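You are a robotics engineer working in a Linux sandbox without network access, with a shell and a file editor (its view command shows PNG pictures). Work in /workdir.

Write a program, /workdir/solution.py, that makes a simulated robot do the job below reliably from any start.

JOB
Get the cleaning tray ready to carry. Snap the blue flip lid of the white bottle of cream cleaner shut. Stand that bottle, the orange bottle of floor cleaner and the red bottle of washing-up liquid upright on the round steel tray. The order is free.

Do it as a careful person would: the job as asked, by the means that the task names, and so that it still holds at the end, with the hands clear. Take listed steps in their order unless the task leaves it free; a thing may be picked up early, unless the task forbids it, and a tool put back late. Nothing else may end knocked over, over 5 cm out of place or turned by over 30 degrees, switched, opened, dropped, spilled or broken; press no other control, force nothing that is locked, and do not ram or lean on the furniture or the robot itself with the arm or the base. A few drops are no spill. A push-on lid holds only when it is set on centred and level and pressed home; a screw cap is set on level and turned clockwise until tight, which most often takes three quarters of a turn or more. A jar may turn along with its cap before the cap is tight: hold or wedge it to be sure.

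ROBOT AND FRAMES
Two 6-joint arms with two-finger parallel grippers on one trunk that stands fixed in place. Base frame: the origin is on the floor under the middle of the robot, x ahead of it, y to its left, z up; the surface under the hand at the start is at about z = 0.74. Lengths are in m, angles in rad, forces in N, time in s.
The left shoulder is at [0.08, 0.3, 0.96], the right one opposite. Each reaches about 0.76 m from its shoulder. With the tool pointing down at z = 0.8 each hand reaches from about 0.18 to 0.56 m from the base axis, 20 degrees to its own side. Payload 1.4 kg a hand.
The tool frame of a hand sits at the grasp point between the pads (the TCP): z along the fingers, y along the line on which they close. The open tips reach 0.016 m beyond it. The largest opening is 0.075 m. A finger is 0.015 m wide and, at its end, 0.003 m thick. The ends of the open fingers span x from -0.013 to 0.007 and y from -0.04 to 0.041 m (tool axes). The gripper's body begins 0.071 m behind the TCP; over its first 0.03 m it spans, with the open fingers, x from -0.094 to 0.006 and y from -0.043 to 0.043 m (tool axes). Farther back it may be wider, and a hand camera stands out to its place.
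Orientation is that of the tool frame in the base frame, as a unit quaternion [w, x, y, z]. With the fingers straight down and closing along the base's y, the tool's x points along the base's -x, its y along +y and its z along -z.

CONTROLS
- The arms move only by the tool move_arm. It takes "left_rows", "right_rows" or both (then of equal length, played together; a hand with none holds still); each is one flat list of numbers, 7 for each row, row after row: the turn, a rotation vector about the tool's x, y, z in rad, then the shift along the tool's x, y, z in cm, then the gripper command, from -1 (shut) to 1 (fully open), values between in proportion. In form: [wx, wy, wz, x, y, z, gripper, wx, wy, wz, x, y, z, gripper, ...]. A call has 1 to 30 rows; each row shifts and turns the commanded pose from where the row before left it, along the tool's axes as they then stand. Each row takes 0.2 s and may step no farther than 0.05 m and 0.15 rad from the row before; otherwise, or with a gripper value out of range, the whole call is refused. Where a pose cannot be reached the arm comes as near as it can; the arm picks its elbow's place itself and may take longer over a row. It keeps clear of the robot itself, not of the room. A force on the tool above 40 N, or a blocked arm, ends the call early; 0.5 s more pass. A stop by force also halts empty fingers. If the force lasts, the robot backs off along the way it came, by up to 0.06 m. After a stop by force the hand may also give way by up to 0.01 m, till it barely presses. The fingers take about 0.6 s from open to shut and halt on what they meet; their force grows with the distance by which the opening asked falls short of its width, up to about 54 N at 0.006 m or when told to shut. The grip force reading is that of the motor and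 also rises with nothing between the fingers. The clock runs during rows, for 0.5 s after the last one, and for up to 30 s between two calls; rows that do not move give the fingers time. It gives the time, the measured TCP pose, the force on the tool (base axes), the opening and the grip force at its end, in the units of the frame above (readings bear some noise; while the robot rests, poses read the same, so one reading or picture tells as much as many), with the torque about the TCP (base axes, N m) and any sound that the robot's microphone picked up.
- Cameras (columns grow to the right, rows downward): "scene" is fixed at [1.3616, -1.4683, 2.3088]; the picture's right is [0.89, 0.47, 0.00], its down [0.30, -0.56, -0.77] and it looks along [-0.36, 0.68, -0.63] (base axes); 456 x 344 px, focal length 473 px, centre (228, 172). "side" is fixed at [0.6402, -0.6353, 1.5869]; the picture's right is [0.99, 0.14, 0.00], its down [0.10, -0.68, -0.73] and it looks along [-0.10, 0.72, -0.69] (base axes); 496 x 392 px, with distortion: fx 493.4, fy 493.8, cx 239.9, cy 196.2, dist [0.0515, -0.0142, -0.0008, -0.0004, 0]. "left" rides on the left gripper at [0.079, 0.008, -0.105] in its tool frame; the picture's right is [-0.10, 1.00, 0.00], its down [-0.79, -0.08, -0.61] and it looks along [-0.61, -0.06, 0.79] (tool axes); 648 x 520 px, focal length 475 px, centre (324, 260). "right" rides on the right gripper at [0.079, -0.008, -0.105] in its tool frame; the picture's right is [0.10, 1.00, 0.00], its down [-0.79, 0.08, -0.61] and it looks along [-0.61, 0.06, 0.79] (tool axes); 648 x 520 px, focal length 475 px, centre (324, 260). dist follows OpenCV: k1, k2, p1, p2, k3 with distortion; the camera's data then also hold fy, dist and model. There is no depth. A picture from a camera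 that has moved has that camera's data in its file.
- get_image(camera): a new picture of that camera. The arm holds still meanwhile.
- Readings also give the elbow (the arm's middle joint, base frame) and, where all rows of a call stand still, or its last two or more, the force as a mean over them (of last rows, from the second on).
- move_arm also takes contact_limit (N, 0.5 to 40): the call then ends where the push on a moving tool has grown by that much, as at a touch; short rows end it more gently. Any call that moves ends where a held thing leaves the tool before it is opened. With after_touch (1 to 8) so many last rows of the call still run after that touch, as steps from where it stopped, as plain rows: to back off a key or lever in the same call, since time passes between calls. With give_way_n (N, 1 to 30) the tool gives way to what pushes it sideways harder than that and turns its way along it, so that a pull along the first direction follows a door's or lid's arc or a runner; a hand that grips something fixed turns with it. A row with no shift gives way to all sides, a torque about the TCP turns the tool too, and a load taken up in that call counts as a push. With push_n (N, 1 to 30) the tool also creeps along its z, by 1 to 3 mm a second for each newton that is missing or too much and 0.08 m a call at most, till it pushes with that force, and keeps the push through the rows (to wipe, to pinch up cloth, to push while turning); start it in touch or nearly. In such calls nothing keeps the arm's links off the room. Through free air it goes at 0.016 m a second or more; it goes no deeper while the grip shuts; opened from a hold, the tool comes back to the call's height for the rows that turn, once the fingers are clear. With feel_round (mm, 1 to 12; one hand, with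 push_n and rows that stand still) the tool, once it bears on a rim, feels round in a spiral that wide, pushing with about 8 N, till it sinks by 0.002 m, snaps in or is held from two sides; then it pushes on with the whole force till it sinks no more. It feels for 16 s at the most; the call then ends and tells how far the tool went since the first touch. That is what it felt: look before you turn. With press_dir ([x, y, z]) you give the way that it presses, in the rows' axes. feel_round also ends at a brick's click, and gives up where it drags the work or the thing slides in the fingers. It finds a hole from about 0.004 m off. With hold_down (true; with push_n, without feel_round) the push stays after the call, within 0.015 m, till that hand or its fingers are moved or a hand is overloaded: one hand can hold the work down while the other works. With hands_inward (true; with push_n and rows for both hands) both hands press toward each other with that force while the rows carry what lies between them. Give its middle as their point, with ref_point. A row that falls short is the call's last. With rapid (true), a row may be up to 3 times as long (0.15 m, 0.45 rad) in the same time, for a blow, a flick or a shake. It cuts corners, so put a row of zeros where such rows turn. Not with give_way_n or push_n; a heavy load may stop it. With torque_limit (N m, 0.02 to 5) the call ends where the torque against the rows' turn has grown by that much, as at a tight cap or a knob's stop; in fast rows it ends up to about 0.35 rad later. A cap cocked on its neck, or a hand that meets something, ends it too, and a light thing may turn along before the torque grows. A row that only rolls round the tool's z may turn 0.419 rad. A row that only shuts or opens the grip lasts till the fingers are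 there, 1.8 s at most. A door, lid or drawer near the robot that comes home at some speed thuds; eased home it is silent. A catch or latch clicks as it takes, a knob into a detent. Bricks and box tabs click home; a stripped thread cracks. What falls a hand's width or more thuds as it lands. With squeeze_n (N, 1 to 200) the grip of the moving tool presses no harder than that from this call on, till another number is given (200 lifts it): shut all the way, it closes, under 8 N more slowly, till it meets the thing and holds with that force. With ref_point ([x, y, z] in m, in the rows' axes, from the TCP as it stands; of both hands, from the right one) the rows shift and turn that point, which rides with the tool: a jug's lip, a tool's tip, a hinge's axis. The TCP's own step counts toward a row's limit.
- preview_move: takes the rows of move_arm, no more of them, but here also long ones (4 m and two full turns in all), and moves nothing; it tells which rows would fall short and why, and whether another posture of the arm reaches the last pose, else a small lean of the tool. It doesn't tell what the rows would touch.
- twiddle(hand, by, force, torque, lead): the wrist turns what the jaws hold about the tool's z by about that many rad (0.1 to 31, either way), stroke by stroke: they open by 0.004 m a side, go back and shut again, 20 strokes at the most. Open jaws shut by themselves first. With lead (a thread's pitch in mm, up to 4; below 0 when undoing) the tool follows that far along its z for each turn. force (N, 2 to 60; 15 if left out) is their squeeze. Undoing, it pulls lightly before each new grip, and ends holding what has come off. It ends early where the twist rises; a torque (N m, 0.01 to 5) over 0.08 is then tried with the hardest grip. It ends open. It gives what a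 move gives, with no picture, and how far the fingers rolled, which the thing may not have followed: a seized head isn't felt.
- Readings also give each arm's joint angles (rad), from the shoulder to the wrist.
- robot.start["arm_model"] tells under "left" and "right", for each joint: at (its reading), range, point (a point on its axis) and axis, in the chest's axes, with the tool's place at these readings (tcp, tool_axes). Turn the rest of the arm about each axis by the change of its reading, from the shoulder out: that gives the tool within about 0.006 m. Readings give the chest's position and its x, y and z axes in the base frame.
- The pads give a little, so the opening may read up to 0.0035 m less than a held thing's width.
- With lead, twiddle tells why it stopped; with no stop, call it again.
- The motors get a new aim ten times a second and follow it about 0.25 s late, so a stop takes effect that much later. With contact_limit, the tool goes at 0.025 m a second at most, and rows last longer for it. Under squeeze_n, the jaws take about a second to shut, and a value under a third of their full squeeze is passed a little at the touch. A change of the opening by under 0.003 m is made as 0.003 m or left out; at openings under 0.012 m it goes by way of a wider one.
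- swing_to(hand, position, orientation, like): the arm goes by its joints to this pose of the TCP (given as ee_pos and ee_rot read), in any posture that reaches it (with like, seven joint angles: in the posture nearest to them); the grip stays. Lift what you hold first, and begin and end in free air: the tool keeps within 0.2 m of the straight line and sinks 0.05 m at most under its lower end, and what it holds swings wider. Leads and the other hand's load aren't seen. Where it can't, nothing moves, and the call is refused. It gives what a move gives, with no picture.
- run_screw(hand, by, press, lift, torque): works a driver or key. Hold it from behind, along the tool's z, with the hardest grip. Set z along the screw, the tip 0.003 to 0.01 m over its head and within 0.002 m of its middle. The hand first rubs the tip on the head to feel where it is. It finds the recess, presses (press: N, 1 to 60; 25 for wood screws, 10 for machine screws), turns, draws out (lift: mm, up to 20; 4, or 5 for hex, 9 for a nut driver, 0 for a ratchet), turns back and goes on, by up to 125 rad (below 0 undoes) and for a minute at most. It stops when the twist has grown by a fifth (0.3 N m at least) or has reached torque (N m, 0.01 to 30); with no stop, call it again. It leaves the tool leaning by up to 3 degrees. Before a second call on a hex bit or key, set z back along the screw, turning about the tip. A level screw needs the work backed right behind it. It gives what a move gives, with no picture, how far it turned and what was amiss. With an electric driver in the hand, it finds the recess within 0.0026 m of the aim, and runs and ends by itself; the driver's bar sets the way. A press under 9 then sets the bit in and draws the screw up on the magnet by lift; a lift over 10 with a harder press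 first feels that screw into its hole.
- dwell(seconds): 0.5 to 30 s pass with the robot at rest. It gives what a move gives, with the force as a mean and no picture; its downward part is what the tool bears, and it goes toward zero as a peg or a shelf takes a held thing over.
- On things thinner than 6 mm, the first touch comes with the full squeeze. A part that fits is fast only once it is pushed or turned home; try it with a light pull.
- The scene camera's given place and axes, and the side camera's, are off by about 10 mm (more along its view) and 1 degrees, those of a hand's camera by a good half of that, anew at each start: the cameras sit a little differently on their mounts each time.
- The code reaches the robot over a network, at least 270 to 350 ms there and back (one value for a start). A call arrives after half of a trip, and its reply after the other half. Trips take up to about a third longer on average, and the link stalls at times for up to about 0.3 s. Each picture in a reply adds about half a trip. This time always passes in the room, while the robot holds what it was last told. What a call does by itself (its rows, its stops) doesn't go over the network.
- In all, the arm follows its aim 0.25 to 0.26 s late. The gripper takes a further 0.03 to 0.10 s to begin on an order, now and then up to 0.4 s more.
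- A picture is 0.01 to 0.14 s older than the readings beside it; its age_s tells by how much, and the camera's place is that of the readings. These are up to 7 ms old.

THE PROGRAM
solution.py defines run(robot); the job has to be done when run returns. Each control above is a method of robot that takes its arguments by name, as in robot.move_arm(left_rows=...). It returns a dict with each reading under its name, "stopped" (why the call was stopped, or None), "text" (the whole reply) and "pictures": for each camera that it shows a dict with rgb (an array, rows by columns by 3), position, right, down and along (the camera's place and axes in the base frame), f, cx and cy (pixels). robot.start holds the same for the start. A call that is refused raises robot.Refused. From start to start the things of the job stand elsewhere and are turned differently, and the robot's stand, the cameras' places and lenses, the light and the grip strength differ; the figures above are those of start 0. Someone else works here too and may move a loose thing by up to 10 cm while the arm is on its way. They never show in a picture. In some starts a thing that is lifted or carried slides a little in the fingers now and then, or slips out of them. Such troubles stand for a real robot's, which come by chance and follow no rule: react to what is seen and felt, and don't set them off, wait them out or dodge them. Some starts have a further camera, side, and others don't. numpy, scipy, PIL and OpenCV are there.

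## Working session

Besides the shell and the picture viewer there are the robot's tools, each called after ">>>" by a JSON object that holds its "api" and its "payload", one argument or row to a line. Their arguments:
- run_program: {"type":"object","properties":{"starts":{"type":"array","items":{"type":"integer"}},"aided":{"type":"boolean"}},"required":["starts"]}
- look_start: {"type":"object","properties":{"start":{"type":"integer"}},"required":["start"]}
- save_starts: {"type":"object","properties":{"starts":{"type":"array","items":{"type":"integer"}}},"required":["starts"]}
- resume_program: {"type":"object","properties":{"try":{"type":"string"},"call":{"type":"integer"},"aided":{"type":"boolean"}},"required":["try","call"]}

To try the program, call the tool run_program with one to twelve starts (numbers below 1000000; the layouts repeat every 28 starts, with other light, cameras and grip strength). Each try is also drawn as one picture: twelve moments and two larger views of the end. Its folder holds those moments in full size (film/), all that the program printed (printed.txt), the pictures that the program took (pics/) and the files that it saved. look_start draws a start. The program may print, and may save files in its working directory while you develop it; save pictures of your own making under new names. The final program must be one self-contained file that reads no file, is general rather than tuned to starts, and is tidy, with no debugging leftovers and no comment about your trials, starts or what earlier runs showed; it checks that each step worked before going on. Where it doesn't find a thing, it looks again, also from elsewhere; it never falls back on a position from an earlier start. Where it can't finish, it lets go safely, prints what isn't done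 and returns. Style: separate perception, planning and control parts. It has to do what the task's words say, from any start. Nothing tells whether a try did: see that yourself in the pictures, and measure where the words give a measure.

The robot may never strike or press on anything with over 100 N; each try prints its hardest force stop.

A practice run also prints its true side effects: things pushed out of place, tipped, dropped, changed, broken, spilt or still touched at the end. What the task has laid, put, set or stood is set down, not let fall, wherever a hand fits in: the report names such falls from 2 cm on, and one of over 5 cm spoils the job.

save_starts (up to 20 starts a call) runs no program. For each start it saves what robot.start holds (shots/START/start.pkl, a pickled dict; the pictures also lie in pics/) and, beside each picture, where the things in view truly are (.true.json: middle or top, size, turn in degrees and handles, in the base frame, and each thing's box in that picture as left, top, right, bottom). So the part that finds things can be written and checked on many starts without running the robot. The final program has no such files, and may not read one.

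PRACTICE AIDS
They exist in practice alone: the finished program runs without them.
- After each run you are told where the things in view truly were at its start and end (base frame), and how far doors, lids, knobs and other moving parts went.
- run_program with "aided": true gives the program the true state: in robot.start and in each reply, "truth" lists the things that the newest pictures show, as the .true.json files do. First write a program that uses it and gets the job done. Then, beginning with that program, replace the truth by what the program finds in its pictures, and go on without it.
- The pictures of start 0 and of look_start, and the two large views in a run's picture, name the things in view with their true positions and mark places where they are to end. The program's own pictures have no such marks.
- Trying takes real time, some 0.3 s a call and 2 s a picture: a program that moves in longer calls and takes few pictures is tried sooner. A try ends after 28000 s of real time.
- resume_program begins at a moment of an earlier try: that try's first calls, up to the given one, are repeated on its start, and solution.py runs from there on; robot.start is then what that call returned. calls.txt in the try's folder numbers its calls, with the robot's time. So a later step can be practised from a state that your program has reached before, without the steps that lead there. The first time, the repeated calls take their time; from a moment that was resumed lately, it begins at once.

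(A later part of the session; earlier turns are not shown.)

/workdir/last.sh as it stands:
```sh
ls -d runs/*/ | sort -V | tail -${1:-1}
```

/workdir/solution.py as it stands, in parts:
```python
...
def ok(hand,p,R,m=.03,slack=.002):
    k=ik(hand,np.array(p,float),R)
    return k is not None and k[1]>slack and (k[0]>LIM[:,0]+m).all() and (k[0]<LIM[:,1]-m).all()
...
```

View /workdir/v/a.png

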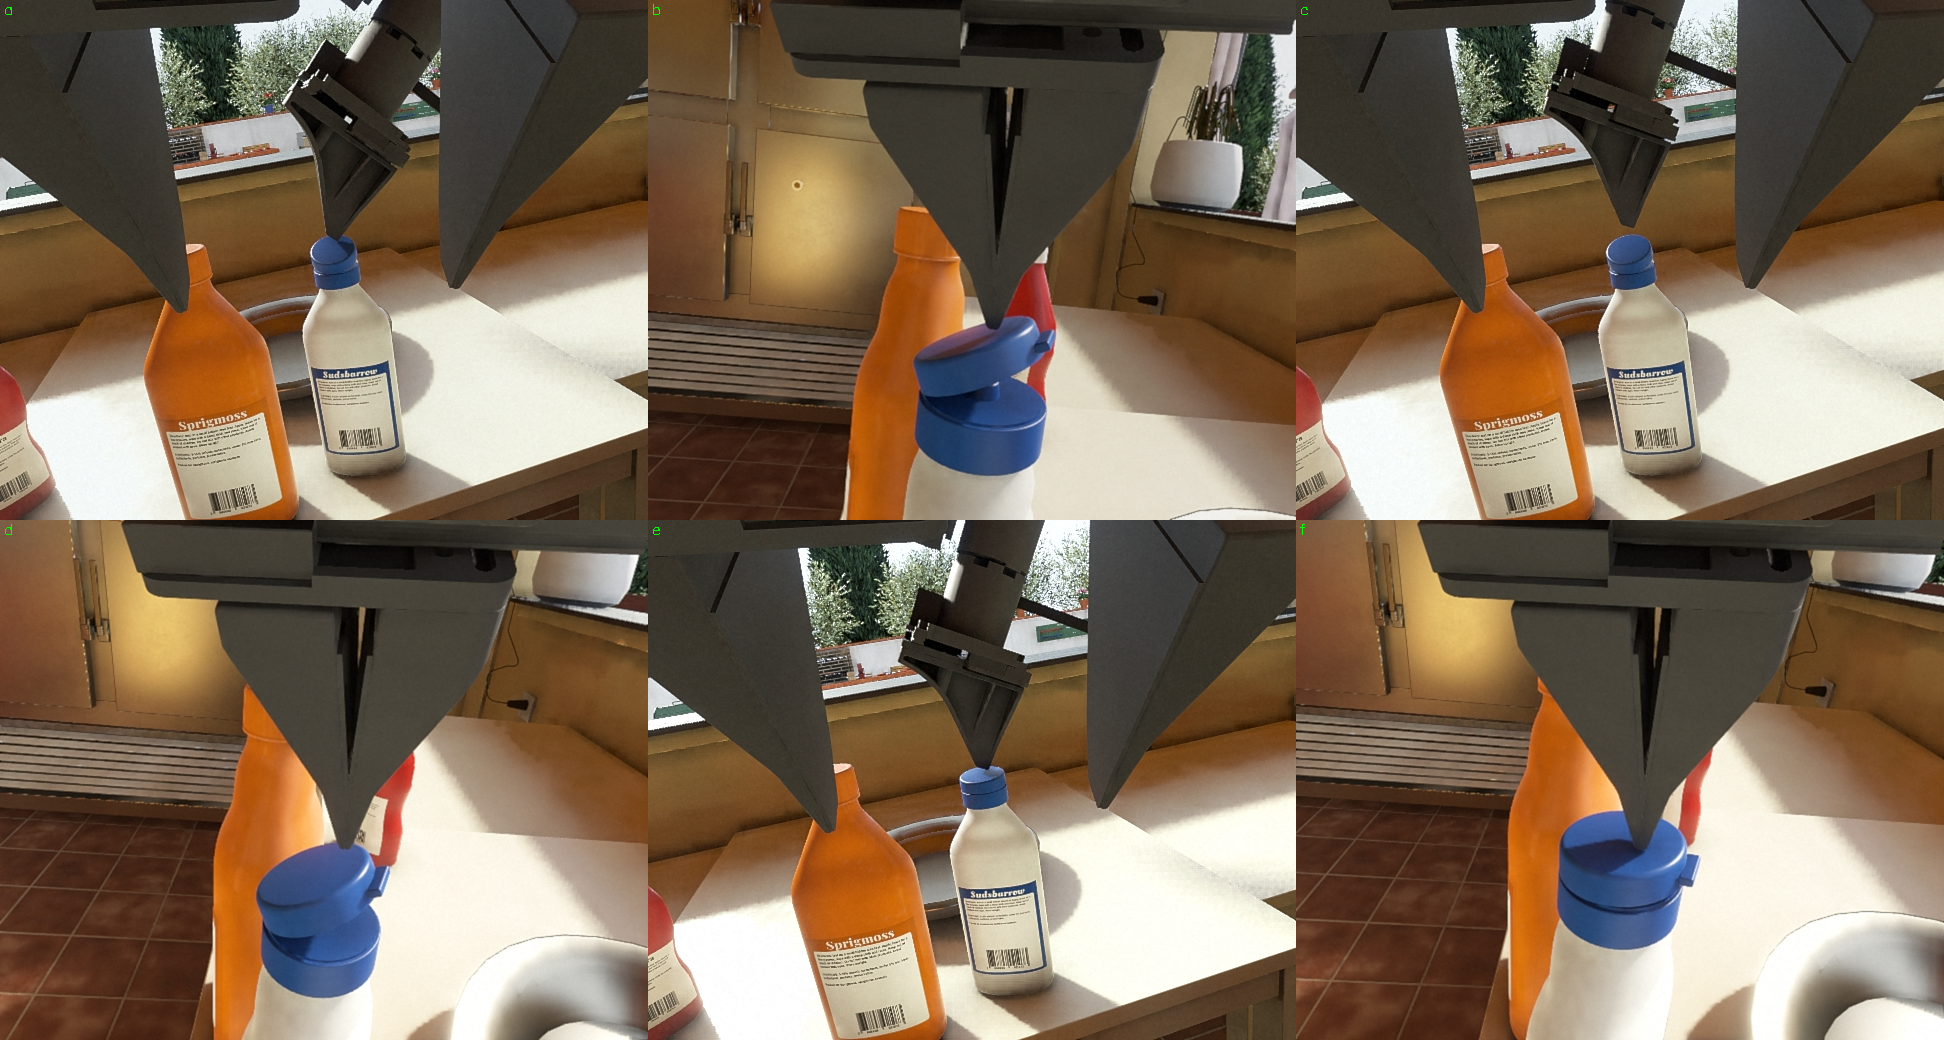

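```bash
cd /workdir; cat > dev/kin2.py <<'E'
import pickle, time
import cv2
import numpy as np
from scipy.spatial.transform import Rotation

UP = np.array([0.0, 0.0, 1.0])
SIDE = {"left": 1, "right": -1}
UPPER_ARM, FOREARM, FOREARM_KINK = 0.264, np.hypot(0.245, 0.06), np.arctan2(0.06, 0.245)
SHOULDER_OFFSET, WRIST_LINK, TCP_ALONG, TCP_ACROSS = 0.02, 0.074, 0.1663, 0.044
JOINT_LOW = np.array([-2.5, -1.535, 0.30, -1.535, -1.53, -1.92])
JOINT_HIGH = np.array([2.5, 2.059, 3.054, 1.535, 1.53, 1.92])
STIFFNESS = np.array([80.0, 80.0, 80.0, 10.0, 10.0, 10.0])
def turn(v): return cv2.Rodrigues(np.asarray(v, float))[0]
def turn_of(R): return Rotation.from_matrix(R).as_rotvec()
def heading(a): return np.array([np.cos(a), np.sin(a), 0.0])
def wrap(a, period=2*np.pi): return (a + period/2) % period - period/2
def tool_axes(azimuth, pitch, roll=0.0):
    z = heading(azimuth)*np.cos(pitch) - UP*np.sin(pitch)
    y = heading(azimuth + np.pi/2)
    return np.stack([np.cross(y, z), y, z], 1) @ turn([0, 0, roll])
def arm_base(hand): return np.array([0.06, 0.3*SIDE[hand], 0.96])
def chain(hand, q):
    e, n = heading(q[0]), heading(q[0] + np.pi/2)
    lift = lambda a: e*np.cos(a) + UP*np.sin(a)
    a1 = np.pi/2 - q[1]
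    shoulder = arm_base(hand) + SHOULDER_OFFSET*e
    elbow = shoulder + UPPER_ARM*lift(a1)
    wrist = elbow + FOREARM*lift(a1 - q[2] + FOREARM_KINK)
    u = lift(a1 - q[2] - q[3]); x0 = np.cross(n, u)
    hub = wrist + WRIST_LINK*u
    z = u*np.cos(q[4]) + n*np.sin(q[4])
    x = x0*np.cos(q[5]) + np.cross(z, x0)*np.sin(q[5])
    R = np.stack([x, np.cross(z, x), z], 1)
    return hub + TCP_ALONG*z + TCP_ACROSS*x, R, np.array([arm_base(hand), shoulder, elbow, wrist, hub, hub]), np.array([UP, n, n, n, -x0, z])
def ik(hand, p, R):
    base = arm_base(hand)
    hub = p - TCP_ALONG*R[:, 2] - TCP_ACROSS*R[:, 0]
    az = np.arctan2(hub[1]-base[1], hub[0]-base[0]); e, n = heading(az), heading(az+np.pi/2)
    z = R[:, 2]; el = np.arctan2(z[2], z@e); u = e*np.cos(el) + UP*np.sin(el)
    w = hub - WRIST_LINK*u - base; r, h = w@e - SHOULDER_OFFSET, w[2]
    c = (r*r + h*h - UPPER_ARM**2 - FOREARM**2)/(2*UPPER_ARM*FOREARM)
    if abs(c) > 1: return None
    bend = np.arccos(c)
    a1 = np.arctan2(h, r) + np.arctan2(FOREARM*np.sin(bend), UPPER_ARM + FOREARM*c)
    x0 = np.cross(n, u)
    return np.array([az, np.pi/2 - a1, FOREARM_KINK + bend, wrap(a1 - bend - FOREARM_KINK - el), np.arcsin(np.clip(z@n, -1, 1)), np.arctan2(R[:, 0]@np.cross(z, x0), R[:, 0]@x0)])
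def read_q(hand, j):
    s = -SIDE[hand]; return np.array([s*j[0], j[1], j[3], j[4], s*(np.pi/2 - j[5]), s*j[6]])
def robot_q(hand, q):
    s = -SIDE[hand]; return [float(v) for v in (s*q[0], q[1], 0, q[2], q[3], np.pi/2 - s*q[4], s*q[5])]
def torques(hand, q, force, at=np.zeros(3)):
    p, R, pts, axes = chain(hand, q)
    return np.sum(axes*np.cross(p + R@at - pts, force), 1)
def quat_to_R(q): return Rotation.from_quat([q[1],q[2],q[3],q[0]]).as_matrix()
def R_to_quat(R):
    x,y,z,w=Rotation.from_matrix(R).as_quat(); return [float(w),float(x),float(y),float(z)]
E
cat > dev/ctl2.py <<'E'
np.set_printoptions(precision=4,suppress=True,linewidth=200)
LOG=[];ARMS={}
class Arm:
    def __init__(s,robot,hand):
        s.robot=robot;s.hand=hand;s.grip=1.;s.read(robot.start);s.qc=s.q.copy();s.qd=s.q.copy();s.force=np.zeros(3);s.at=np.zeros(3);s.trim=np.zeros(6);ARMS[hand]=s
    def read(s,r):
        h=s.hand;s.r=r
        s.p=np.array(r[h+'_ee_pos']);s.R=quat_to_R(r[h+'_ee_rot']);s.F=np.array(r[h+'_ft_force']);s.gap=r[h+'_finger_gap'];s.q=read_q(h,r[h+'_joint angles'])
    @property
    def cp(s): return chain(s.hand,s.qd)[0]
    @property
    def cR(s): return chain(s.hand,s.qd)[1]
    def go(s,p=None,R=None,force=None,step=.03,astep=.1,tag='',still=0,trim=None,n=1,joint=False,**kw):
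        p0,R0=s.cp,s.cR;p=p0 if p is None else np.array(p,float);R=R0 if R is None else R
        f0=s.force;f1=f0 if force is None else np.array(force,float);t0=s.trim;t1=t0 if trim is None else trim
        w=turn_of(R0.T@R);n=max(n,int(np.ceil(max(np.linalg.norm(p-p0)/step,np.linalg.norm(w)/astep,np.linalg.norm(f1-f0)/1.5))))
        rows=[];cp,cR=chain(s.hand,s.qc)[:2];q0=s.qd;q1=ik(s.hand,p,R)
        if joint: n=max(n,int(np.abs(q1-q0).max()/.06)+1)
        for i in range(1,n+1):
            a=i/n;qd=q0+a*(q1-q0) if joint else ik(s.hand,p0+a*(p-p0),R0@turn(a*w))
            qc=qd+torques(s.hand,qd,f0+a*(f1-f0),s.at)/STIFFNESS+t0+a*(t1-t0)
            if (qc<JOINT_LOW).any() or (qc>JOINT_HIGH).any(): print('LIMIT',qc);qc=np.clip(qc,JOINT_LOW,JOINT_HIGH)
            np_,nR=chain(s.hand,qc)[:2];rows.append([*turn_of(cR.T@nR),*(cR.T@(np_-cp)*100),s.grip]);cp,cR=np_,nR
        rows+=[[0]*6+[s.grip]]*still
        for i in range(0,len(rows),30):
            r=s.robot.move_arm(**{s.hand+'_rows':[float(v) for x in rows[i:i+30] for v in x]},**kw)
        s.qd,s.qc,s.force,s.trim=qd,qc,f1,t1;s.read(r);s.show(tag);return r
    def swing(s,p,R,tag=''): return s.go(p,R,joint=True,tag=tag)
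    def settle(s,n=2,tag='settle'):
        for i in range(n):
            if np.linalg.norm(s.cp-s.p)<.002: break
            s.go(trim=s.trim+.8*(s.qd-s.q),tag=tag)
    def setgrip(s,g,n=4,**kw):
        s.grip=g;return s.go(still=n,tag='grip',**kw)
    def show(s,tag):
        r=s.r
        LOG.append((tag,'move',dict(r,hand=s.hand,qc=s.qc.copy(),qd=s.qd.copy(),force=s.force.copy())))
        ex=[x for x in r['text'].split('\n') if not any(k in x for k in ('_ee_','_ft_','finger_gap','gripper_force','joint angles','_elbow','chest','time_s','joints allow','mean force'))]
        if ex: print('   !!',ex)
        print(f"{tag} {s.hand[0]}",s.p.round(3),'dp',((s.p-s.cp)*1000).round(1),'dq',np.degrees(s.q-s.qd).round(1),'F',s.F,s.gap,r['stopped'] or '')
def snap(robot,cam,tag=''):
    r=robot.get_image(camera=cam);r['q']={h:a.q.copy() for h,a in ARMS.items()};r['gap']={h:a.gap for h,a in ARMS.items()};r['force']={h:a.force.copy() for h,a in ARMS.items()};LOG.append((tag,cam,r));return r
def dump(): pickle.dump(LOG,open('log.pkl','wb'))
def truth(r,name): return [x for x in r['truth'] if x['name']==name][0]
def tell(robot,names,cam='side',tag=''):
    r=snap(robot,cam,tag)
    print('   T',tag,[[t[k] for k in t if k in('centre','yaw','tilt','now','foot_top_z')] for t in [truth(r,n) for n in names]])
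    return r
W_,LID,O_,R_,T_='cream cleaner','cream cleaner flip lid','cleaner bottle','washing-up liquid','round tray'
E
cat > dev/p3.py <<'E'
def run(robot):
  try: run2(robot)
  finally: dump()
def run2(robot):
    L=Arm(robot,'left');A=Arm(robot,'right')
    for X in (L,A):
        X.go(X.cp+[0,0,.08],tag='up');X.go(X.cp+[0,0,.12],tool_axes(0,1.0),tag='up')
    L.swing((.33,.25,1.03),tool_axes(-.9,.95));snap(robot,'left')
    w=truth(robot.start,W_);l=truth(robot.start,LID)
    c=np.array(w['centre']);pv=np.array(l['pivot']);back=pv-c;back[2]=0;back/=np.linalg.norm(back);c[2]=pv[2]
    R=tool_axes(.65,.8);tip=R[:,2]*.016
    A.setgrip(-1)
    A.swing(c+back*.0+[0,0,.085]-tip,R)
    A.go(c+back*.055+[0,0,.07]-tip)
    p=c+back*.055+[0,0,.028]-tip;A.go(p)
    A.go(c-back*.005+[0,0,.03]-tip,step=.005)
    A.go(c-back*.010+[0,0,.014]-tip,R,step=.005);snap(robot,'left');snap(robot,'right')
    A.at=np.array([0,0,.016])
    for f in range(2,26,2):
        r=A.go(force=(-UP+back*.04)*f,tag=f'push {f}',n=3)
        if 'click' in r['text']:break
    tell(robot,[W_,LID],'left');snap(robot,'right')
    A.go(force=[0,0,0],tag='relax')
    A.go(A.cp+[0,0,.05]);tell(robot,[W_,LID],'left')
    A.setgrip(1);A.at=np.zeros(3)
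    g=c+[0,0,-.006];R=tool_axes(.65,.2)
    A.swing(g-R[:,2]*.09+[0,0,.04],R);snap(robot,'right');snap(robot,'left')
    A.go(g-R[:,2]*.06);A.settle();snap(robot,'right')
    A.go(g,step=.01);snap(robot,'right');tell(robot,[W_,LID],'left')
    A.setgrip(-1);snap(robot,'right');tell(robot,[W_,LID],'left')
    for f in (2,4,6):
        A.go(g+[0,0,.01],force=UP*f,step=.01,tag=f'lift {f}');tell(robot,[W_,LID],'left')
    A.go(g+[0,0,.07],step=.01,tag=f'lift');tell(robot,[W_,LID],'left');A.settle();tell(robot,[W_,LID],'left');snap(robot,'right')
    print('trim torque',A.trim*STIFFNESS,'per N',torques(A.hand,A.q,UP))
    t=np.array(truth(robot.start,T_)['centre'])
    A.go([t[0],t[1],A.cp[2]],tool_axes(.25,.2),step=.02,tag='over');A.settle();tell(robot,[W_,LID],'left');snap(robot,'side');snap(robot,'right')
    for i in range(4):
        A.go(A.cp-[0,0,.02],step=.005,tag='lower');tell(robot,[W_,LID],'left')
    A.go(A.cp+[0,0,.012],force=[0,0,0],trim=np.zeros(6),tag='unload',n=6);tell(robot,[W_,LID],'left')
    A.setgrip(1);tell(robot,[W_,LID],'left')
    A.go(A.cp-A.cR[:,2]*.08+[0,0,.03]);tell(robot,[W_,LID,T_],'side')
E
cat dev/kin2.py dev/ctl2.py dev/p3.py > solution.py
```

```text
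(no output)
```

>>> {"api": "run_program", "payload": {
  "starts": [0],
  "aided": true
}}

```text
start 0: the program ran to its end; ended at 96 s after 70 calls; force stops 0; side effects: none; picture: runs/006_start0/film.png
truly, at the start (base frame, m): cream cleaner flip lid middle [0.463, 0.045, 0.964], turned to 110.0 degrees (shut 0.0, open 150.0); cream cleaner middle [0.476, 0.018, 0.843], turned 25.0 degrees; round tray middle [0.67, -0.132, 0.763], turned -62.0 degrees; cleaner bottle middle [0.547, 0.12, 0.864], turned 38.0 degrees; washing-up liquid middle [0.784, 0.207, 0.852], turned 82.0 degrees; lid middle [0.547, 0.12, 0.979], turned 38.0 degrees
truly, at the end (base frame, m): cream cleaner flip lid middle [0.632, -0.14, 0.954], turned to -0.0 degrees (shut 0.0, open 150.0); cream cleaner middle [0.632, -0.14, 0.847], turned 1.0 degrees; round tray middle [0.67, -0.132, 0.763], turned -62.0 degrees; cleaner bottle middle [0.547, 0.12, 0.864], turned 38.0 degrees; washing-up liquid middle [0.784, 0.207, 0.852], turned 82.0 degrees; lid middle [0.547, 0.12, 0.979], turned 38.0 degrees
truly, parts that move: cream cleaner flip lid turns from 0 (shut) to 150 (open) degrees: 110 at the start, -0 to 110 on the way, -0 at the end
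F [  0.4  -1.1 -10.6] 0.0434 
   T  [[[0.47, 0.017, 0.903], 25.0, 3, [0.798, 1.007]], [[0.471, 0.021, 1.01], -0.0]]
trim torque [ 0.26   -1.3926 -1.499  -0.0274 -0.0497 -0.0368] per N [ 0.     -0.5027 -0.4492 -0.2259  0.      0.0001]
over r [ 0.666 -0.128  1.028] dp [-3.5  3.5 16.8] dq [ 0.5 -1.7  0.2  0.1 -0.2 -0.3] F [ -8.6  -2.2 -10.3] 0.0434 
settle r [ 0.67  -0.132  1.014] dp [-0.1 -0.5  2.6] dq [-0.  -0.3 -0.1  0.1 -0.1 -0.3] F [-8.8 -1.4 -8. ] 0.0434 
settle r [ 0.67  -0.132  1.014] dp [-0.2 -0.3  2.5] dq [ 0.1 -0.3  0.   0.1  0.  -0.2] F [-4.9 -1.6 -7.4] 0.0434 
   T  [[[0.664, -0.128, 0.908], 2.0, 2, [0.804, 1.013]], [[0.666, -0.126, 1.016], -0.0]]
   !! ['stops so far: 1', 'stopped in row 5 (right hand): the arm was blocked; the commanded pose is now the measured one']
lower r [ 0.657 -0.135  0.952] dp [-12.8  -2.8 -39.1] dq [ 0.1  1.2 -0.2  7.5 -0.1 -0.1] F [-0.7  0.5 -2.4] 0.0432 stopped in row 5 (right hand): the arm was blocked; the commanded pose is now the measured one
   T  [[[0.638, -0.136, 0.85], 2.0, 9, [0.741, 0.959]], [[0.654, -0.129, 0.957], -0.0]]
   !! ['stops so far: 1']
lower r [ 0.658 -0.134  0.951] dp [-11.9  -1.6 -20.4] dq [ 0.2 -0.5  0.5  5.8 -0.1 -0.1] F [ 0.3 -0.3  2.5] 0.0432 
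   T  [[[0.643, -0.135, 0.85], 2.0, 7, [0.742, 0.957]], [[0.655, -0.129, 0.956], -0.0]]
   !! ['stops so far: 1']
lower r [ 0.66  -0.134  0.95 ] dp [-10.4  -1.9  -1.1] dq [ 0.2 -2.2  1.5  3.  -0.1 -0.1] F [0.  0.4 2.3] 0.0432 
   T  [[[0.644, -0.134, 0.85], 2.0, 7, [0.742, 0.957]], [[0.657, -0.129, 0.956], -0.0]]
   !! ['stops so far: 1']
lower r [ 0.663 -0.134  0.949] dp [-7.1 -1.5 18.2] dq [ 0.1 -3.2  2.1  0.2 -0.1 -0.3] F [-0.3 -0.3  2.5] 0.0432 
   T  [[[0.646, -0.134, 0.85], 2.0, 8, [0.742, 0.958]], [[0.66, -0.128, 0.957], -0.0]]
   !! ['stops so far: 1']
unload r [ 0.657 -0.134  0.947] dp [-12.6  -1.8   3.7] dq [ 0.2 -2.7  4.  -1.3 -0.1 -0.3] F [4.4 1.5 5. ] 0.0432 
   T  [[[0.644, -0.134, 0.849], 2.0, 7, [0.742, 0.957]], [[0.655, -0.129, 0.956], -0.0]]
   !! ['stops so far: 1']
grip r [ 0.634 -0.14   0.89 ] dp [-35.8  -8.  -53.4] dq [ 0.2 -1.3  5.7  6.6 -0.1 -0.3] F [-0.1  0.   2.1] 0.075 
   T  [[[0.631, -0.14, 0.847], 1.0, 1, [0.744, 0.95]], [[0.631, -0.139, 0.955], -0.0]]
   !! ['stops so far: 1']
 r [ 0.568 -0.158  0.937] dp [-25.8  -6.1 -51.9] dq [ 0.2  0.3  0.5 12.2  0.  -0.3] F [ 8.   1.3 -1.8] 0.075 
   T  [[[0.632, -0.14, 0.847], 1.0, 0, [0.744, 0.949]], [[0.632, -0.14, 0.954], -0.0], [[0.67, -0.132, 0.763], -62.0, 0, [0.74, 0.786]]]
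```

```bash
cd /workdir; D=$(sh last.sh); sed -n 6,48p $D/printed.txt | cut -c1-170; cat $D/calls.txt | tail -30 | cut -c1-150 | head -12
```

```text
grip r [ 0.397 -0.298  1.083] dp [-0.6  1.5 -1. ] dq [ 0.2  0.3 -0.1  0.4  0.1 -0.1] F [-0.3 -0.9  0.5] 0.0 
 r [0.462 0.008 1.044] dp [-5.2 -2.8  0.2] dq [ 0.  -1.   1.   0.4  0.1  0.4] F [-6.  -4.1 -3.5] 0.0 
 r [0.438 0.056 1.029] dp [-4.3 -4.3  0.7] dq [-0.2 -1.1  1.3  0.3  0.5 -0.2] F [-4.3 -5.7 -3.9] 0.0 
 r [0.441 0.059 0.989] dp [-1.2 -1.8  2.1] dq [-0.2 -0.5  0.2  0.3  0.5 -0.2] F [-1.6 -1.9  1.2] 0.0 
 r [0.468 0.009 0.984] dp [-1.4  2.2 -4.6] dq [ 0.4  0.6 -0.1  0.2 -0.3  0.5] F [2.2 2.5 0. ] 0.0 
 r [0.47  0.007 0.975] dp [-1.2  4.5  2.2] dq [ 0.5  0.1 -0.5  0.2 -0.2  0.5] F [3.5 4.9 2.5] 0.0 
push 2 r [0.47  0.006 0.974] dp [-1.2  4.1  1.4] dq [ 0.4  0.1 -0.2 -0.2  0.   0.4] F [2.4 2.4 4.8] 0.0 
push 4 r [0.47  0.006 0.973] dp [-1.5  3.9  0.8] dq [ 0.4  0.1 -0.2 -0.1  0.1  0.2] F [1.6 2.6 4.6] 0.0 
push 6 r [0.469 0.007 0.972] dp [-2.2  4.4 -0.5] dq [ 0.5  0.1  0.1 -0.4  0.   0.2] F [-3.3 -2.   3.9] 0.0 
push 8 r [0.47  0.006 0.971] dp [-2.1  3.4 -1.2] dq [ 0.4  0.1  0.1 -0.2  0.   0.2] F [-0.2  1.1  6.4] 0.0 
push 10 r [0.469 0.006 0.971] dp [-2.7  3.6 -1.9] dq [ 0.5  0.1  0.3 -0.3  0.1  0.2] F [ 1.9  3.2 10.7] 0.0 
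   !! ['heard: click']
push 12 r [0.468 0.005 0.968] dp [-3.3  2.7 -4.1] dq [ 0.4  0.1  0.7 -0.4  0.1  0.1] F [ 1.5  1.3 10.5] 0.0 
   T  [[[0.476, 0.018, 0.843], 25.0, 0, [0.74, 0.945]], [[0.476, 0.017, 0.95], 0.1]]
relax r [0.471 0.006 0.973] dp [-1.   3.7  0.2] dq [ 0.4 -0.1  0.6 -1.   0.1  0.2] F [-1.8 -2.1 -2.1] 0.0 
 r [0.468 0.003 1.014] dp [-3.3  0.8 -9. ] dq [ 0.3 -0.   1.7 -0.9  0.2  0. ] F [-3.7 -3.1 -4.1] 0.0 
   T  [[[0.476, 0.018, 0.843], 25.0, 0, [0.74, 0.945]], [[0.476, 0.017, 0.95], -0.0]]
grip r [0.468 0.002 1.016] dp [-3.3 -0.1 -6.9] dq [ 0.2 -0.1  1.3 -0.5  0.2  0. ] F [ 0.   1.1 -0.8] 0.075 
 r [ 0.407 -0.036  0.996] dp [ 0.8 -0.2 -2.6] dq [-0.2  0.4 -0.4  0.8  0.4 -0.1] F [ 2.8  2.6 -0.5] 0.075 
 r [ 0.426 -0.021  0.95 ] dp [-2.8 -3.1 -2.7] dq [-0.2 -0.8  0.5  1.1  0.2 -0.1] F [-4.3 -2.8  0.6] 0.075 
settle r [ 0.43  -0.018  0.952] dp [ 0.3 -0.1 -1.3] dq [-0.1  0.3  0.1 -0.4  0.1  0.1] F [-2.9 -2.1  1.4] 0.075 
 r [0.475 0.019 0.945] dp [-0.9  1.2  3.8] dq [ 0.1 -0.1  0.5 -1.5  0.   0.1] F [-3.7 -2.5  0.1] 0.075 
   T  [[[0.476, 0.018, 0.843], 25.0, 0, [0.74, 0.945]], [[0.476, 0.017, 0.95], -0.0]]
grip r [0.476 0.019 0.945] dp [-0.5  0.9  4. ] dq [ 0.1 -0.1  0.4 -1.5 -0.1  0.1] F [-3.1 -1.7  0. ] 0.0434 
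   T  [[[0.475, 0.019, 0.843], 25.0, 1, [0.74, 0.946]], [[0.474, 0.021, 0.951], -0.0]]
lift 2 r [0.477 0.02  0.947] dp [ 0.6  2.3 -4.4] dq [ 0.1  1.4  0.4 -2.6 -0.2  0.1] F [-0.6 -1.9 -5.8] 0.0434 
   T  [[[0.475, 0.02, 0.843], 25.0, 1, [0.74, 0.946]], [[0.475, 0.022, 0.951], -0.0]]
lift 4 r [0.477 0.021 0.948] dp [ 1.1  2.7 -3.2] dq [ 0.2  1.2  0.2 -2.3 -0.2  0.2] F [ 0.2 -0.7 -9.1] 0.0434 
   T  [[[0.475, 0.02, 0.843], 25.0, 1, [0.74, 0.947]], [[0.475, 0.022, 0.951], -0.0]]
lift 6 r [0.478 0.021 0.949] dp [ 1.5  2.7 -2.3] dq [ 0.2  1.2  0.1 -2.2 -0.3  0.2] F [ 1.5  0.2 -8.9] 0.0434 
   T  [[[0.475, 0.02, 0.843], 25.0, 1, [0.74, 0.947]], [[0.475, 0.022, 0.951], -0.0]]
lift r [0.476 0.019 0.996] dp [  0.    1.2 -15.2] dq [ 0.1  1.7  0.6 -1.  -0.2  0.2] F [ -0.9  -1.  -11.9] 0.0434 
   T  [[[0.47, 0.016, 0.89], 25.0, 3, [0.785, 0.995]], [[0.473, 0.021, 0.997], -0.0]]
settle r [0.476 0.018 1.006] dp [-0.5 -0.4 -4.5] dq [-0.2  0.3  0.2  0.1  0.3  0.1] F [-1.7 -0.5 -8.8] 0.0434 
settle r [0.475 0.018 1.008] dp [-1.3 -0.  -2.6] dq [-0.   0.1  0.1  0.4  0.2  0.1] F [  0.4  -1.1 -10.6] 0.0434 
   T  [[[0.47, 0.017, 0.903], 25.0, 3, [0.798, 1.007]], [[0.471, 0.021, 1.01], -0.0]]
trim torque [ 0.26   -1.3926 -1.499  -0.0274 -0.0497 -0.0368] per N [ 0.     -0.5027 -0.4492 -0.2259  0.      0.0001]
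over r [ 0.666 -0.128  1.028] dp [-3.5  3.5 16.8] dq [ 0.5 -1.7  0.2  0.1 -0.2 -0.3] F [ -8.6  -2.2 -10.3] 0.0434 
settle r [ 0.67  -0.132  1.014] dp [-0.1 -0.5  2.6] dq [-0.  -0.3 -0.1  0.1 -0.1 -0.3] F [-8.8 -1.4 -8. ] 0.0434 
settle r [ 0.67  -0.132  1.014] dp [-0.2 -0.3  2.5] dq [ 0.1 -0.3  0.   0.1  0.  -0.2] F [-4.9 -1.6 -7.4] 0.0434 
   T  [[[0.664, -0.128, 0.908], 2.0, 2, [0.804, 1.013]], [[0.666, -0.126, 1.016], -0.0]]
   !! ['stops so far: 1', 'stopped in row 5 (right hand): the arm was blocked; the commanded pose is now the measured one']
lower r [ 0.657 -0.135  0.952] dp [-12.8  -2.8 -39.1] dq [ 0.1  1.2 -0.2  7.5 -0.1 -0.1] F [-0.7  0.5 -2.4] 0.0432 stopped in row 5 (right hand): the arm was blocked; the
41 62.2 s move_arm
42 62.7 s get_image
43 64.2 s move_arm
44 64.5 s get_image
45 66.8 s move_arm
46 67.2 s get_image
47 68.4 s move_arm
48 69.5 s move_arm
49 69.9 s get_image
50 70.4 s get_image
51 74.3 s move_arm
52 75.4 s move_arm
```

```bash
cd /workdir; python3 - <<'E'
s=open('dev/ctl2.py').read()
s=s.replace("s.read(r);s.show(tag);return r\n    def swing","""s.read(r);s.show(tag)
        if r['stopped']:
            s.dwell_resync()
        return r
    def dwell_resync(s):
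        s.qc=read_q(s.hand,s.robot.dwell(seconds=.5)[s.hand+'_joint angles'])
        p,R=chain(s.hand,s.qc)[:2]
        s.read(s.robot.swing_to(hand=s.hand,position=[float(v) for v in p],orientation=R_to_quat(R),like=robot_q(s.hand,s.qc)))
        s.qd=s.qc.copy();f=s.force;s.force=np.zeros(3);s.trim=np.zeros(6);s.show('resync');s.blocked=True
    def swing""").replace("'mean force'))]","'mean force','stops so far'))]").replace("""{r['stopped'] or ''}""","").replace(",r['stopped'] or '')",")")
open('dev/ctl2.py','w').write(s)
E
cat > dev/p4.py <<'E'
def run(robot):
  try: run2(robot)
  finally: dump()
def run2(robot):
    L=Arm(robot,'left');A=Arm(robot,'right')
    for X in (L,A):
        X.go(X.cp+[0,0,.08],tag='up');X.go(X.cp+[0,0,.12],tool_axes(0,1.0),tag='up')
    L.swing((.40,.25,1.06),tool_axes(-.6,.95));snap(robot,'left')
    c=np.array(truth(robot.start,'lid')['centre'])
    g=c+[0,0,-.003];R=tool_axes(.45,0)
    A.swing(g-R[:,2]*.09+[0,0,.08],R);snap(robot,'right')
    A.go(g-R[:,2]*.06);A.settle();snap(robot,'right')
    A.go(g,step=.01);snap(robot,'right')
    A.setgrip(-1);snap(robot,'right');tell(robot,[O_,'lid'],'left')
    for f in (3,6,9,11):
        A.go(g+[0,0,.01],force=UP*f,step=.01,tag=f'lift {f}')
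    tell(robot,[O_,'lid'],'left')
    A.go(g+[0,0,.03],step=.01,tag=f'lift');A.settle();tell(robot,[O_,'lid'],'left');snap(robot,'right')
    print('trim torque',A.trim*STIFFNESS,'per N',torques(A.hand,A.q,UP))
    F=A.force.copy()
    def test(name,dz,n,still=0):
        A.blocked=False
        A.go(A.cp+[0,0,dz],n=n,still=still,tag=name+f' dz={dz} n={n} still={still}')
        if A.blocked:
            A.go(g+[0,0,.01],force=F*.5,n=2);A.go(g+[0,0,.03],force=F,n=2)
    test('still',0,1,15)
    test('down',-.015,3);test('up',.015,3)
    test('down',-.015,4);test('up',.015,4)
    test('down',-.015,5);test('up',.015,5)
    test('down',-.015,10);test('up',.015,10)
    test('down',-.004,10);test('up',.004,10)
    test('down',-.015,2,8);test('up',.015,2,8)
    A.go(A.cp+[0,0,.05],n=2);A.settle()
    t=np.array(truth(robot.start,T_)['centre'])
    A.go([t[0],t[1],A.cp[2]],tool_axes(.55,0),step=.03,tag='over');A.settle();tell(robot,[O_,'lid'],'left');snap(robot,'side');snap(robot,'right')
E
cat dev/kin2.py dev/ctl2.py dev/p4.py > solution.py
```

```text
(no output)
```

>>> {"api": "run_program", "payload": {
  "starts": [6],
  "aided": true
}}

```text
start 6: the program crashed; ended at 85 s after 49 calls; force stops 0; side effects: floor cleaner is still touched; floor cleaner/cap is still touched; picture: runs/007_start6/film.png
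truly, at the start (base frame, m): cream cleaner flip lid middle [0.699, -0.25, 0.964], turned to 110.0 degrees (shut 0.0, open 150.0); cream cleaner middle [0.67, -0.257, 0.843], turned -78.0 degrees; round tray middle [0.713, 0.1, 0.763], turned 162.0 degrees; cleaner bottle middle [0.467, -0.103, 0.864], turned -43.0 degrees; washing-up liquid middle [0.329, 0.013, 0.852], turned 47.0 degrees; lid middle [0.467, -0.103, 0.979], turned -43.0 degrees
truly, at the end (base frame, m): cream cleaner flip lid middle [0.699, -0.25, 0.964], turned to 110.0 degrees (shut 0.0, open 150.0); cream cleaner middle [0.67, -0.257, 0.843], turned -78.0 degrees; round tray middle [0.713, 0.1, 0.763], turned 162.0 degrees; cleaner bottle middle [0.424, -0.127, 0.867], turned -43.0 degrees; washing-up liquid middle [0.329, 0.013, 0.852], turned 47.0 degrees; lid middle [0.444, -0.118, 0.98], turned -43.0 degrees
truly, parts that move: cream cleaner flip lid turns from 0 (shut) to 150 (open) degrees: 110 at the start, 110 to 110 on the way, 110 at the end
 r [ 0.464 -0.104  0.974] dp [ -3.2  -0.5 -11.7] dq [ 0.1  0.9  0.9 -0.5 -0.   0.1] F [-0.1  0.3 -5.3] 0.0381
 r [ 0.461 -0.106  0.975] dp [ -6.1  -2.9 -30.9] dq [-0.1  2.   1.5  1.3  0.1  0.1] F [ 1.8  1.2 -8.7] 0.0381
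up dz=0.015 n=4 still=0 r [ 0.456 -0.108  0.976] dp [-11.2  -5.2 -45.3] dq [-0.1  2.2  2.2  3.   0.1  0.2] F [ 2.   0.9 -9.4] 0.0381
down dz=-0.015 n=5 still=0 r [ 0.456 -0.108  0.975] dp [-11.5  -4.9 -31.4] dq [0.  0.3 0.7 6.  0.1 0.1] F [-1.6 -0.5  0.1] 0.0381
up dz=0.015 n=5 still=0 r [ 0.456 -0.108  0.976] dp [-11.3  -5.2 -45.1] dq [0.  2.1 2.1 3.3 0.1 0. ] F [  1.6   0.7 -10.1] 0.0381
down dz=-0.015 n=10 still=0 r [ 0.455 -0.108  0.975] dp [-11.8  -4.9 -31.3] dq [ 0.1  0.3  0.7  6.  -0.  -0.1] F [-1.9 -0.7  0.9] 0.0381
up dz=0.015 n=10 still=0 r [ 0.456 -0.109  0.976] dp [-10.9  -5.8 -45. ] dq [-0.1  2.1  2.1  3.3  0.1 -0.2] F [ 0.9  0.5 -9.8] 0.0381
down dz=-0.004 n=10 still=0 r [ 0.456 -0.108  0.976] dp [-11.2  -5.4 -41.4] dq [-0.1  1.6  1.6  4.4  0.1 -0.2] F [ 0.7  1.3 -5.1] 0.0381
up dz=0.004 n=10 still=0 r [ 0.456 -0.108  0.976] dp [-11.3  -5.5 -45.1] dq [ 0.   2.   2.   3.7  0.1 -0.2] F [ 1.3  0.3 -8.9] 0.0381
down dz=-0.015 n=2 still=8 r [ 0.455 -0.109  0.975] dp [-11.8  -5.6 -31.1] dq [ 0.   0.1  0.9  6.1  0.1 -0.2] F [-2.2  0.5 -0.3] 0.0381
up dz=0.015 n=2 still=8 r [ 0.455 -0.108  0.976] dp [-11.6  -5.3 -44.9] dq [ 0.   2.   2.   3.7 -0.  -0.2] F [ 0.9 -0.1 -7.5] 0.0381
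 r [ 0.44  -0.116  0.978] dp [-27.2 -13.3 -93. ] dq [-0.1  3.2  4.3  9.8  0.1 -0.2] F [  0.8   0.1 -16.9] 0.0381
Traceback (most recent call last):
  File "solution.py", line 115, in run
    try: run2(robot)
         ~~~~^^^^^^^
  File "solution.py", line 146, in run2
    A.go(A.cp+[0,0,.05],n=2);A.settle()
                             ~~~~~~~~^^
  File "solution.py", line 96, in settle
    s.go(trim=s.trim+.8*(s.qd-s.q),tag=tag)
    ~~~~^^^^^^^^^^^^^^^^^^^^^^^^^^^^^^^^^^^
  File "solution.py", line 82, in go
    r=s.robot.move_arm(**{s.hand+'_rows':[float(v) for x in rows[i:i+30] for v in x]},**kw)
Refused: row 1 steps farther than a row can; nothing moved
```

```bash
cd /workdir; D=$(sh last.sh); sed -n 8,26p $D/printed.txt | cut -c1-170
```

```text
settle r [ 0.413 -0.128  0.976] dp [ 0.3  1.1 -0.5] dq [ 0.3  0.5 -0.1 -0.7 -0.2  0. ] F [ 0.2 -0.7  3.1] 0.0749
 r [ 0.465 -0.102  0.975] dp [-2.1  0.8 -0.7] dq [ 0.3  0.2  0.5 -1.  -0.2  0. ] F [-3.6 -1.8 -0.9] 0.0749
grip r [ 0.464 -0.1    0.974] dp [-3.2  3.3 -2. ] dq [ 0.4  0.3  0.5 -0.9 -0.1  1.1] F [-1.6 -0.5  0.1] 0.0384
   T  [[[0.468, -0.103, 0.864], -44.0, 0, [0.74, 0.988]], [[0.468, -0.103, 0.98], -44.0, 0, [0.967, 0.992]]]
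lift 3 r [ 0.465 -0.1    0.976] dp [-2.   3.4 -9.9] dq [ 0.3  1.8  0.6 -1.6 -0.1  1.2] F [ 1.5  0.2 -9.3] 0.0381
lift 6 r [ 0.465 -0.1    0.977] dp [-1.9  3.3 -8.6] dq [ 0.4  1.4  0.4 -0.8 -0.1  1. ] F [ 2.9  1.  -7.2] 0.0381
   !! ['stopped in row 2 (right hand): the arm was blocked (hand on something outside); the commanded pose is now the measured one']
lift 9 r [ 0.465 -0.1    0.975] dp [ -2.2   3.5 -11.4] dq [ 0.4  1.4  0.3 -0.2 -0.1  1.2] F [ 0.6  0.6 -1.4] 0.0384
resync r [ 0.465 -0.1    0.974] dp [ 0.  -0.4 -0.2] dq [0.  0.  0.  0.  0.  0.1] F [-0.1 -0.4  0.3] 0.0384
   !! ['stopped in row 8 (right hand): the arm was blocked; the commanded pose is now the measured one']
lift 11 r [ 0.464 -0.101  0.975] dp [ -2.5   1.7 -11.1] dq [ 0.3  1.   0.4  0.  -0.   0.3] F [ 0.  -0.2 -0.7] 0.0381
resync r [ 0.464 -0.1    0.974] dp [-1.   0.7 -0.4] dq [0.  0.  0.1 0.  0.2 0.1] F [-1.6  0.5  0.7] 0.0381
   T  [[[0.466, -0.104, 0.865], -43.0, 2, [0.74, 0.989]], [[0.468, -0.102, 0.98], -43.0, 2, [0.967, 0.993]]]
lift r [ 0.46  -0.104  0.975] dp [ -6.8  -1.4 -30.7] dq [0.1 1.7 1.3 2.  0.2 0.7] F [ 0.7  1.4 -8.5] 0.0381
settle r [ 0.459 -0.105  0.976] dp [ -8.1  -1.9 -29.8] dq [ 0.1  1.   1.2  3.2 -0.1  0.5] F [  1.2   0.6 -11.4] 0.0381
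settle r [ 0.46  -0.106  0.977] dp [ -6.7  -2.6 -28.7] dq [ 0.1  0.9  0.7  4.1 -0.   0.3] F [ -1.8   0.1 -14.2] 0.0381
   T  [[[0.462, -0.108, 0.864], -42.0, 1, [0.74, 0.989]], [[0.463, -0.107, 0.98], -42.0, 1, [0.967, 0.992]]]
trim torque [-0.2597 -3.0677 -2.7574 -0.7277 -0.0077 -0.176 ] per N [ 0.     -0.425  -0.42   -0.2309  0.0007  0.0014]
still dz=0 n=1 still=15 r [ 0.46  -0.105  0.977] dp [ -6.9  -2.2 -28.9] dq [ 0.1  0.8  0.6  4.4 -0.   0.3] F [  0.1   1.8 -11.6] 0.0381
```

```bash
cd /workdir; cat > dev/blk.py <<'E'
import sys; sys.path.insert(0,'dev')
from kin2 import *
for D in sys.argv[1:]:
    LOG=pickle.load(open(D+'/log.pkl','rb'));prev=None
    for tag,k,r in LOG:
        if k!='move' or r['hand']!='right': continue
        p=np.array(r['right_ee_pos']);c,cR=chain('right',r['qc'])[:2];R=quat_to_R(r['right_ee_rot'])
        if prev is not None:
            p0,c0,t0,cR0=prev
            if np.linalg.norm(c-p0)>.055 and np.linalg.norm(c-c0)<.15 and (np.linalg.norm(c-p)>.055):
                print(f"{tag[:22]:22s} T={r['time_s']-t0:.1f} off0={np.linalg.norm(c0-p0)*1e3:.0f} cmd-p0={np.linalg.norm(c-p0)*1e3:.0f} off1={np.linalg.norm(c-p)*1e3:.0f} dcmd={np.linalg.norm(c-c0)*1e3:.0f} moved={np.linalg.norm(p-p0)*1e3:.1f} rot={np.linalg.norm(turn_of(R.T@cR)):.2f} drot={np.linalg.norm(turn_of(cR0.T@cR)):.2f}",'BLOCK' if r['stopped'] else '')
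        prev=p,c,r['time_s'],cR
        if r['stopped']: 
            prev=None
            if '006' in D: break
E
python3 dev/blk.py runs/006_start0 runs/007_start6
```

```text
push 8                 T=1.5 off0=48 cmd-p0=63 off1=62 dcmd=15 moved=1.2 rot=0.21 drot=0.05 
push 10                T=1.5 off0=62 cmd-p0=77 off1=76 dcmd=15 moved=0.9 rot=0.26 drot=0.05 
push 12                T=1.5 off0=76 cmd-p0=91 off1=89 dcmd=15 moved=2.5 rot=0.30 drot=0.05 
lift 6                 T=2.0 off0=48 cmd-p0=71 off1=70 dcmd=22 moved=1.0 rot=0.20 drot=0.07 
lift                   T=2.6 off0=70 cmd-p0=131 off1=85 dcmd=63 moved=47.1 rot=0.24 drot=0.00 
settle                 T=1.6 off0=85 cmd-p0=97 off1=87 dcmd=13 moved=10.8 rot=0.25 drot=0.02 
settle                 T=1.1 off0=87 cmd-p0=91 off1=89 dcmd=4 moved=2.1 rot=0.26 drot=0.01 
settle                 T=1.1 off0=82 cmd-p0=70 off1=83 dcmd=14 moved=15.1 rot=0.23 drot=0.02 
settle                 T=1.0 off0=83 cmd-p0=81 off1=81 dcmd=3 moved=0.2 rot=0.23 drot=0.01 
lower                  T=4.2 off0=81 cmd-p0=61 off1=124 dcmd=21 moved=62.9 rot=0.38 drot=0.00 BLOCK
lift 6                 T=1.3 off0=39 cmd-p0=70 off1=68 dcmd=31 moved=1.3 rot=0.22 drot=0.10 
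lift 9                 T=1.8 off0=68 cmd-p0=99 off1=102 dcmd=31 moved=2.8 rot=0.33 drot=0.10 BLOCK
lift 11                T=3.1 off0=0 cmd-p0=126 off1=125 dcmd=125 moved=1.7 rot=0.41 drot=0.38 BLOCK
settle                 T=1.0 off0=31 cmd-p0=57 off1=56 dcmd=25 moved=1.7 rot=0.17 drot=0.07 
settle                 T=1.1 off0=56 cmd-p0=81 off1=79 dcmd=25 moved=1.9 rot=0.25 drot=0.08 
still dz=0 n=1 still=1 T=5.2 off0=79 cmd-p0=79 off1=80 dcmd=0 moved=0.5 rot=0.25 drot=0.00 
down dz=-0.015 n=3 sti T=1.4 off0=80 cmd-p0=65 off1=65 dcmd=15 moved=2.2 rot=0.23 drot=0.00 
up dz=0.015 n=3 still= T=1.5 off0=65 cmd-p0=80 off1=79 dcmd=15 moved=2.0 rot=0.25 drot=0.00 
down dz=-0.015 n=4 sti T=2.2 off0=79 cmd-p0=64 off1=68 dcmd=15 moved=3.9 rot=0.24 drot=0.00 BLOCK
                       T=1.2 off0=47 cmd-p0=96 off1=98 dcmd=50 moved=17.6 rot=0.30 drot=0.00 
```

```bash
cd /workdir; cat > dev/p5.py <<'E'
def run(robot):
    A=Arm(robot,'right');Arm.show=lambda s,t:None
    A.go(A.cp+[0,0,.08]);A.go(A.cp+[0,0,.12],tool_axes(0,1.0));A.setgrip(-1)
    R=tool_axes(.2,.85)
    A.go((.56,-.1,1.06),R);A.go((.60,-.1,.80),R);A.go((.60,-.1,.75),R,step=.01)
    A.at=np.array([0,0,.016]);q0=A.q.copy();print(A.p)
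    per=torques('right',q0,-UP,A.at)/STIFFNESS
    k=np.linalg.norm(chain('right',q0+per)[0]-chain('right',q0)[0])*1000;print('mm/N',k)
    st=dict(off=0.,pose=chain('right',A.qc)[:2],p=A.p)
    def step(off,n,still=0):
        rows=[];cp,cR=st['pose']
        for i in range(1,n+1):
            p,R=chain('right',q0+per*(st['off']+(off-st['off'])*i/n)/k)[:2];rows+=[*turn_of(cR.T@R),*(cR.T@(p-cp)*100),-1];cp,cR=p,R
        rows+=[0,0,0,0,0,0,-1]*still
        r=robot.move_arm(right_rows=[float(v) for v in rows]);A.read(r)
        mv=np.linalg.norm(A.p-st['p'])*1000;st['p']=A.p
        if r['stopped']:
            st['off']=0;st['pose']=(A.p,A.R);return r['stopped'][11:14]+f'B({mv:.1f})'
        st['off']=off;st['pose']=(cp,cR);return f'ok({mv:.1f})'
    def reach(off,d=20):
        while abs(st['off']-off)>.1:
            o=st['off'];x=step(o+np.clip(off-o,-d,d),1)
            if 'B' in x:
                print('  blocked on the way from',o,'by',d);d/=2
                if d<4: return False
        return True
    for off in (70,110,160):
        for d,n,still in [(0,10,0),(-4,1,0),(4,1,0),(-15,1,0),(15,1,0),(-30,1,0),(30,1,0),(-15,2,0),(15,2,0),(-15,3,0),(15,3,0),(-4,4,0),(-15,4,0),(-10,1,4),(-30,2,0),(30,2,0)]:
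            if not reach(off): break
            print(off,d,n,still,step(off+d,n,still),end=' | ')
        print()
    reach(0,40)
E
cat dev/kin2.py dev/ctl2.py dev/p5.py > solution.py
```

```text
(no output)
```

>>> {"api": "run_program", "payload": {
  "starts": [6],
  "aided": true
}}

```text
start 6: the program crashed; ended at 17 s after 9 calls; force stops 0; side effects: floor cleaner is still touched; floor cleaner/cap is still touched; picture: runs/008_start6/film.png
truly, at the start (base frame, m): cream cleaner flip lid middle [0.699, -0.25, 0.964], turned to 110.0 degrees (shut 0.0, open 150.0); cream cleaner middle [0.67, -0.257, 0.843], turned -78.0 degrees; round tray middle [0.713, 0.1, 0.763], turned 162.0 degrees; cleaner bottle middle [0.467, -0.103, 0.864], turned -43.0 degrees; washing-up liquid middle [0.329, 0.013, 0.852], turned 47.0 degrees; lid middle [0.467, -0.103, 0.979], turned -43.0 degrees
truly, at the end (base frame, m): cream cleaner flip lid middle [0.699, -0.25, 0.964], turned to 110.0 degrees (shut 0.0, open 150.0); cream cleaner middle [0.67, -0.257, 0.843], turned -78.0 degrees; round tray middle [0.713, 0.1, 0.763], turned 162.0 degrees; cleaner bottle middle [0.47, -0.102, 0.864], turned -38.0 degrees; washing-up liquid middle [0.329, 0.013, 0.852], turned 47.0 degrees; lid middle [0.471, -0.101, 0.98], turned -38.0 degrees
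truly, parts that move: cream cleaner flip lid turns from 0 (shut) to 150 (open) degrees: 110 at the start, 110 to 110 on the way, 110 at the end
[ 0.621  -0.1018  0.8307]
mm/N 9.846821464117411
Traceback (most recent call last):
  File "solution.py", line 142, in run
    if not reach(off): break
           ~~~~~^^^^^
  File "solution.py", line 135, in reach
    o=st['off'];x=step(o+np.clip(off-o,-d,d),1)
                  ~~~~^^^^^^^^^^^^^^^^^^^^^^^^^
  File "solution.py", line 128, in step
    r=robot.move_arm(right_rows=[float(v) for v in rows]);A.read(r)
Refused: row 1 steps farther than a row can; nothing moved
```

```bash
cd /workdir; sed -i 's/R=tool_axes(.2,.85)/R=tool_axes(0.,.85)/; s/A.go((.56,-.1,1.06),R);A.go((.60,-.1,.80),R);A.go((.60,-.1,.75),R,step=.01)/A.go((.54,-.29,1.0),R);A.go((.56,-.29,.80),R);A.go((.56,-.29,.745),R,step=.01)/' dev/p5.py; cat dev/kin2.py dev/ctl2.py dev/p5.py > solution.py
```

```text
(no output)
```

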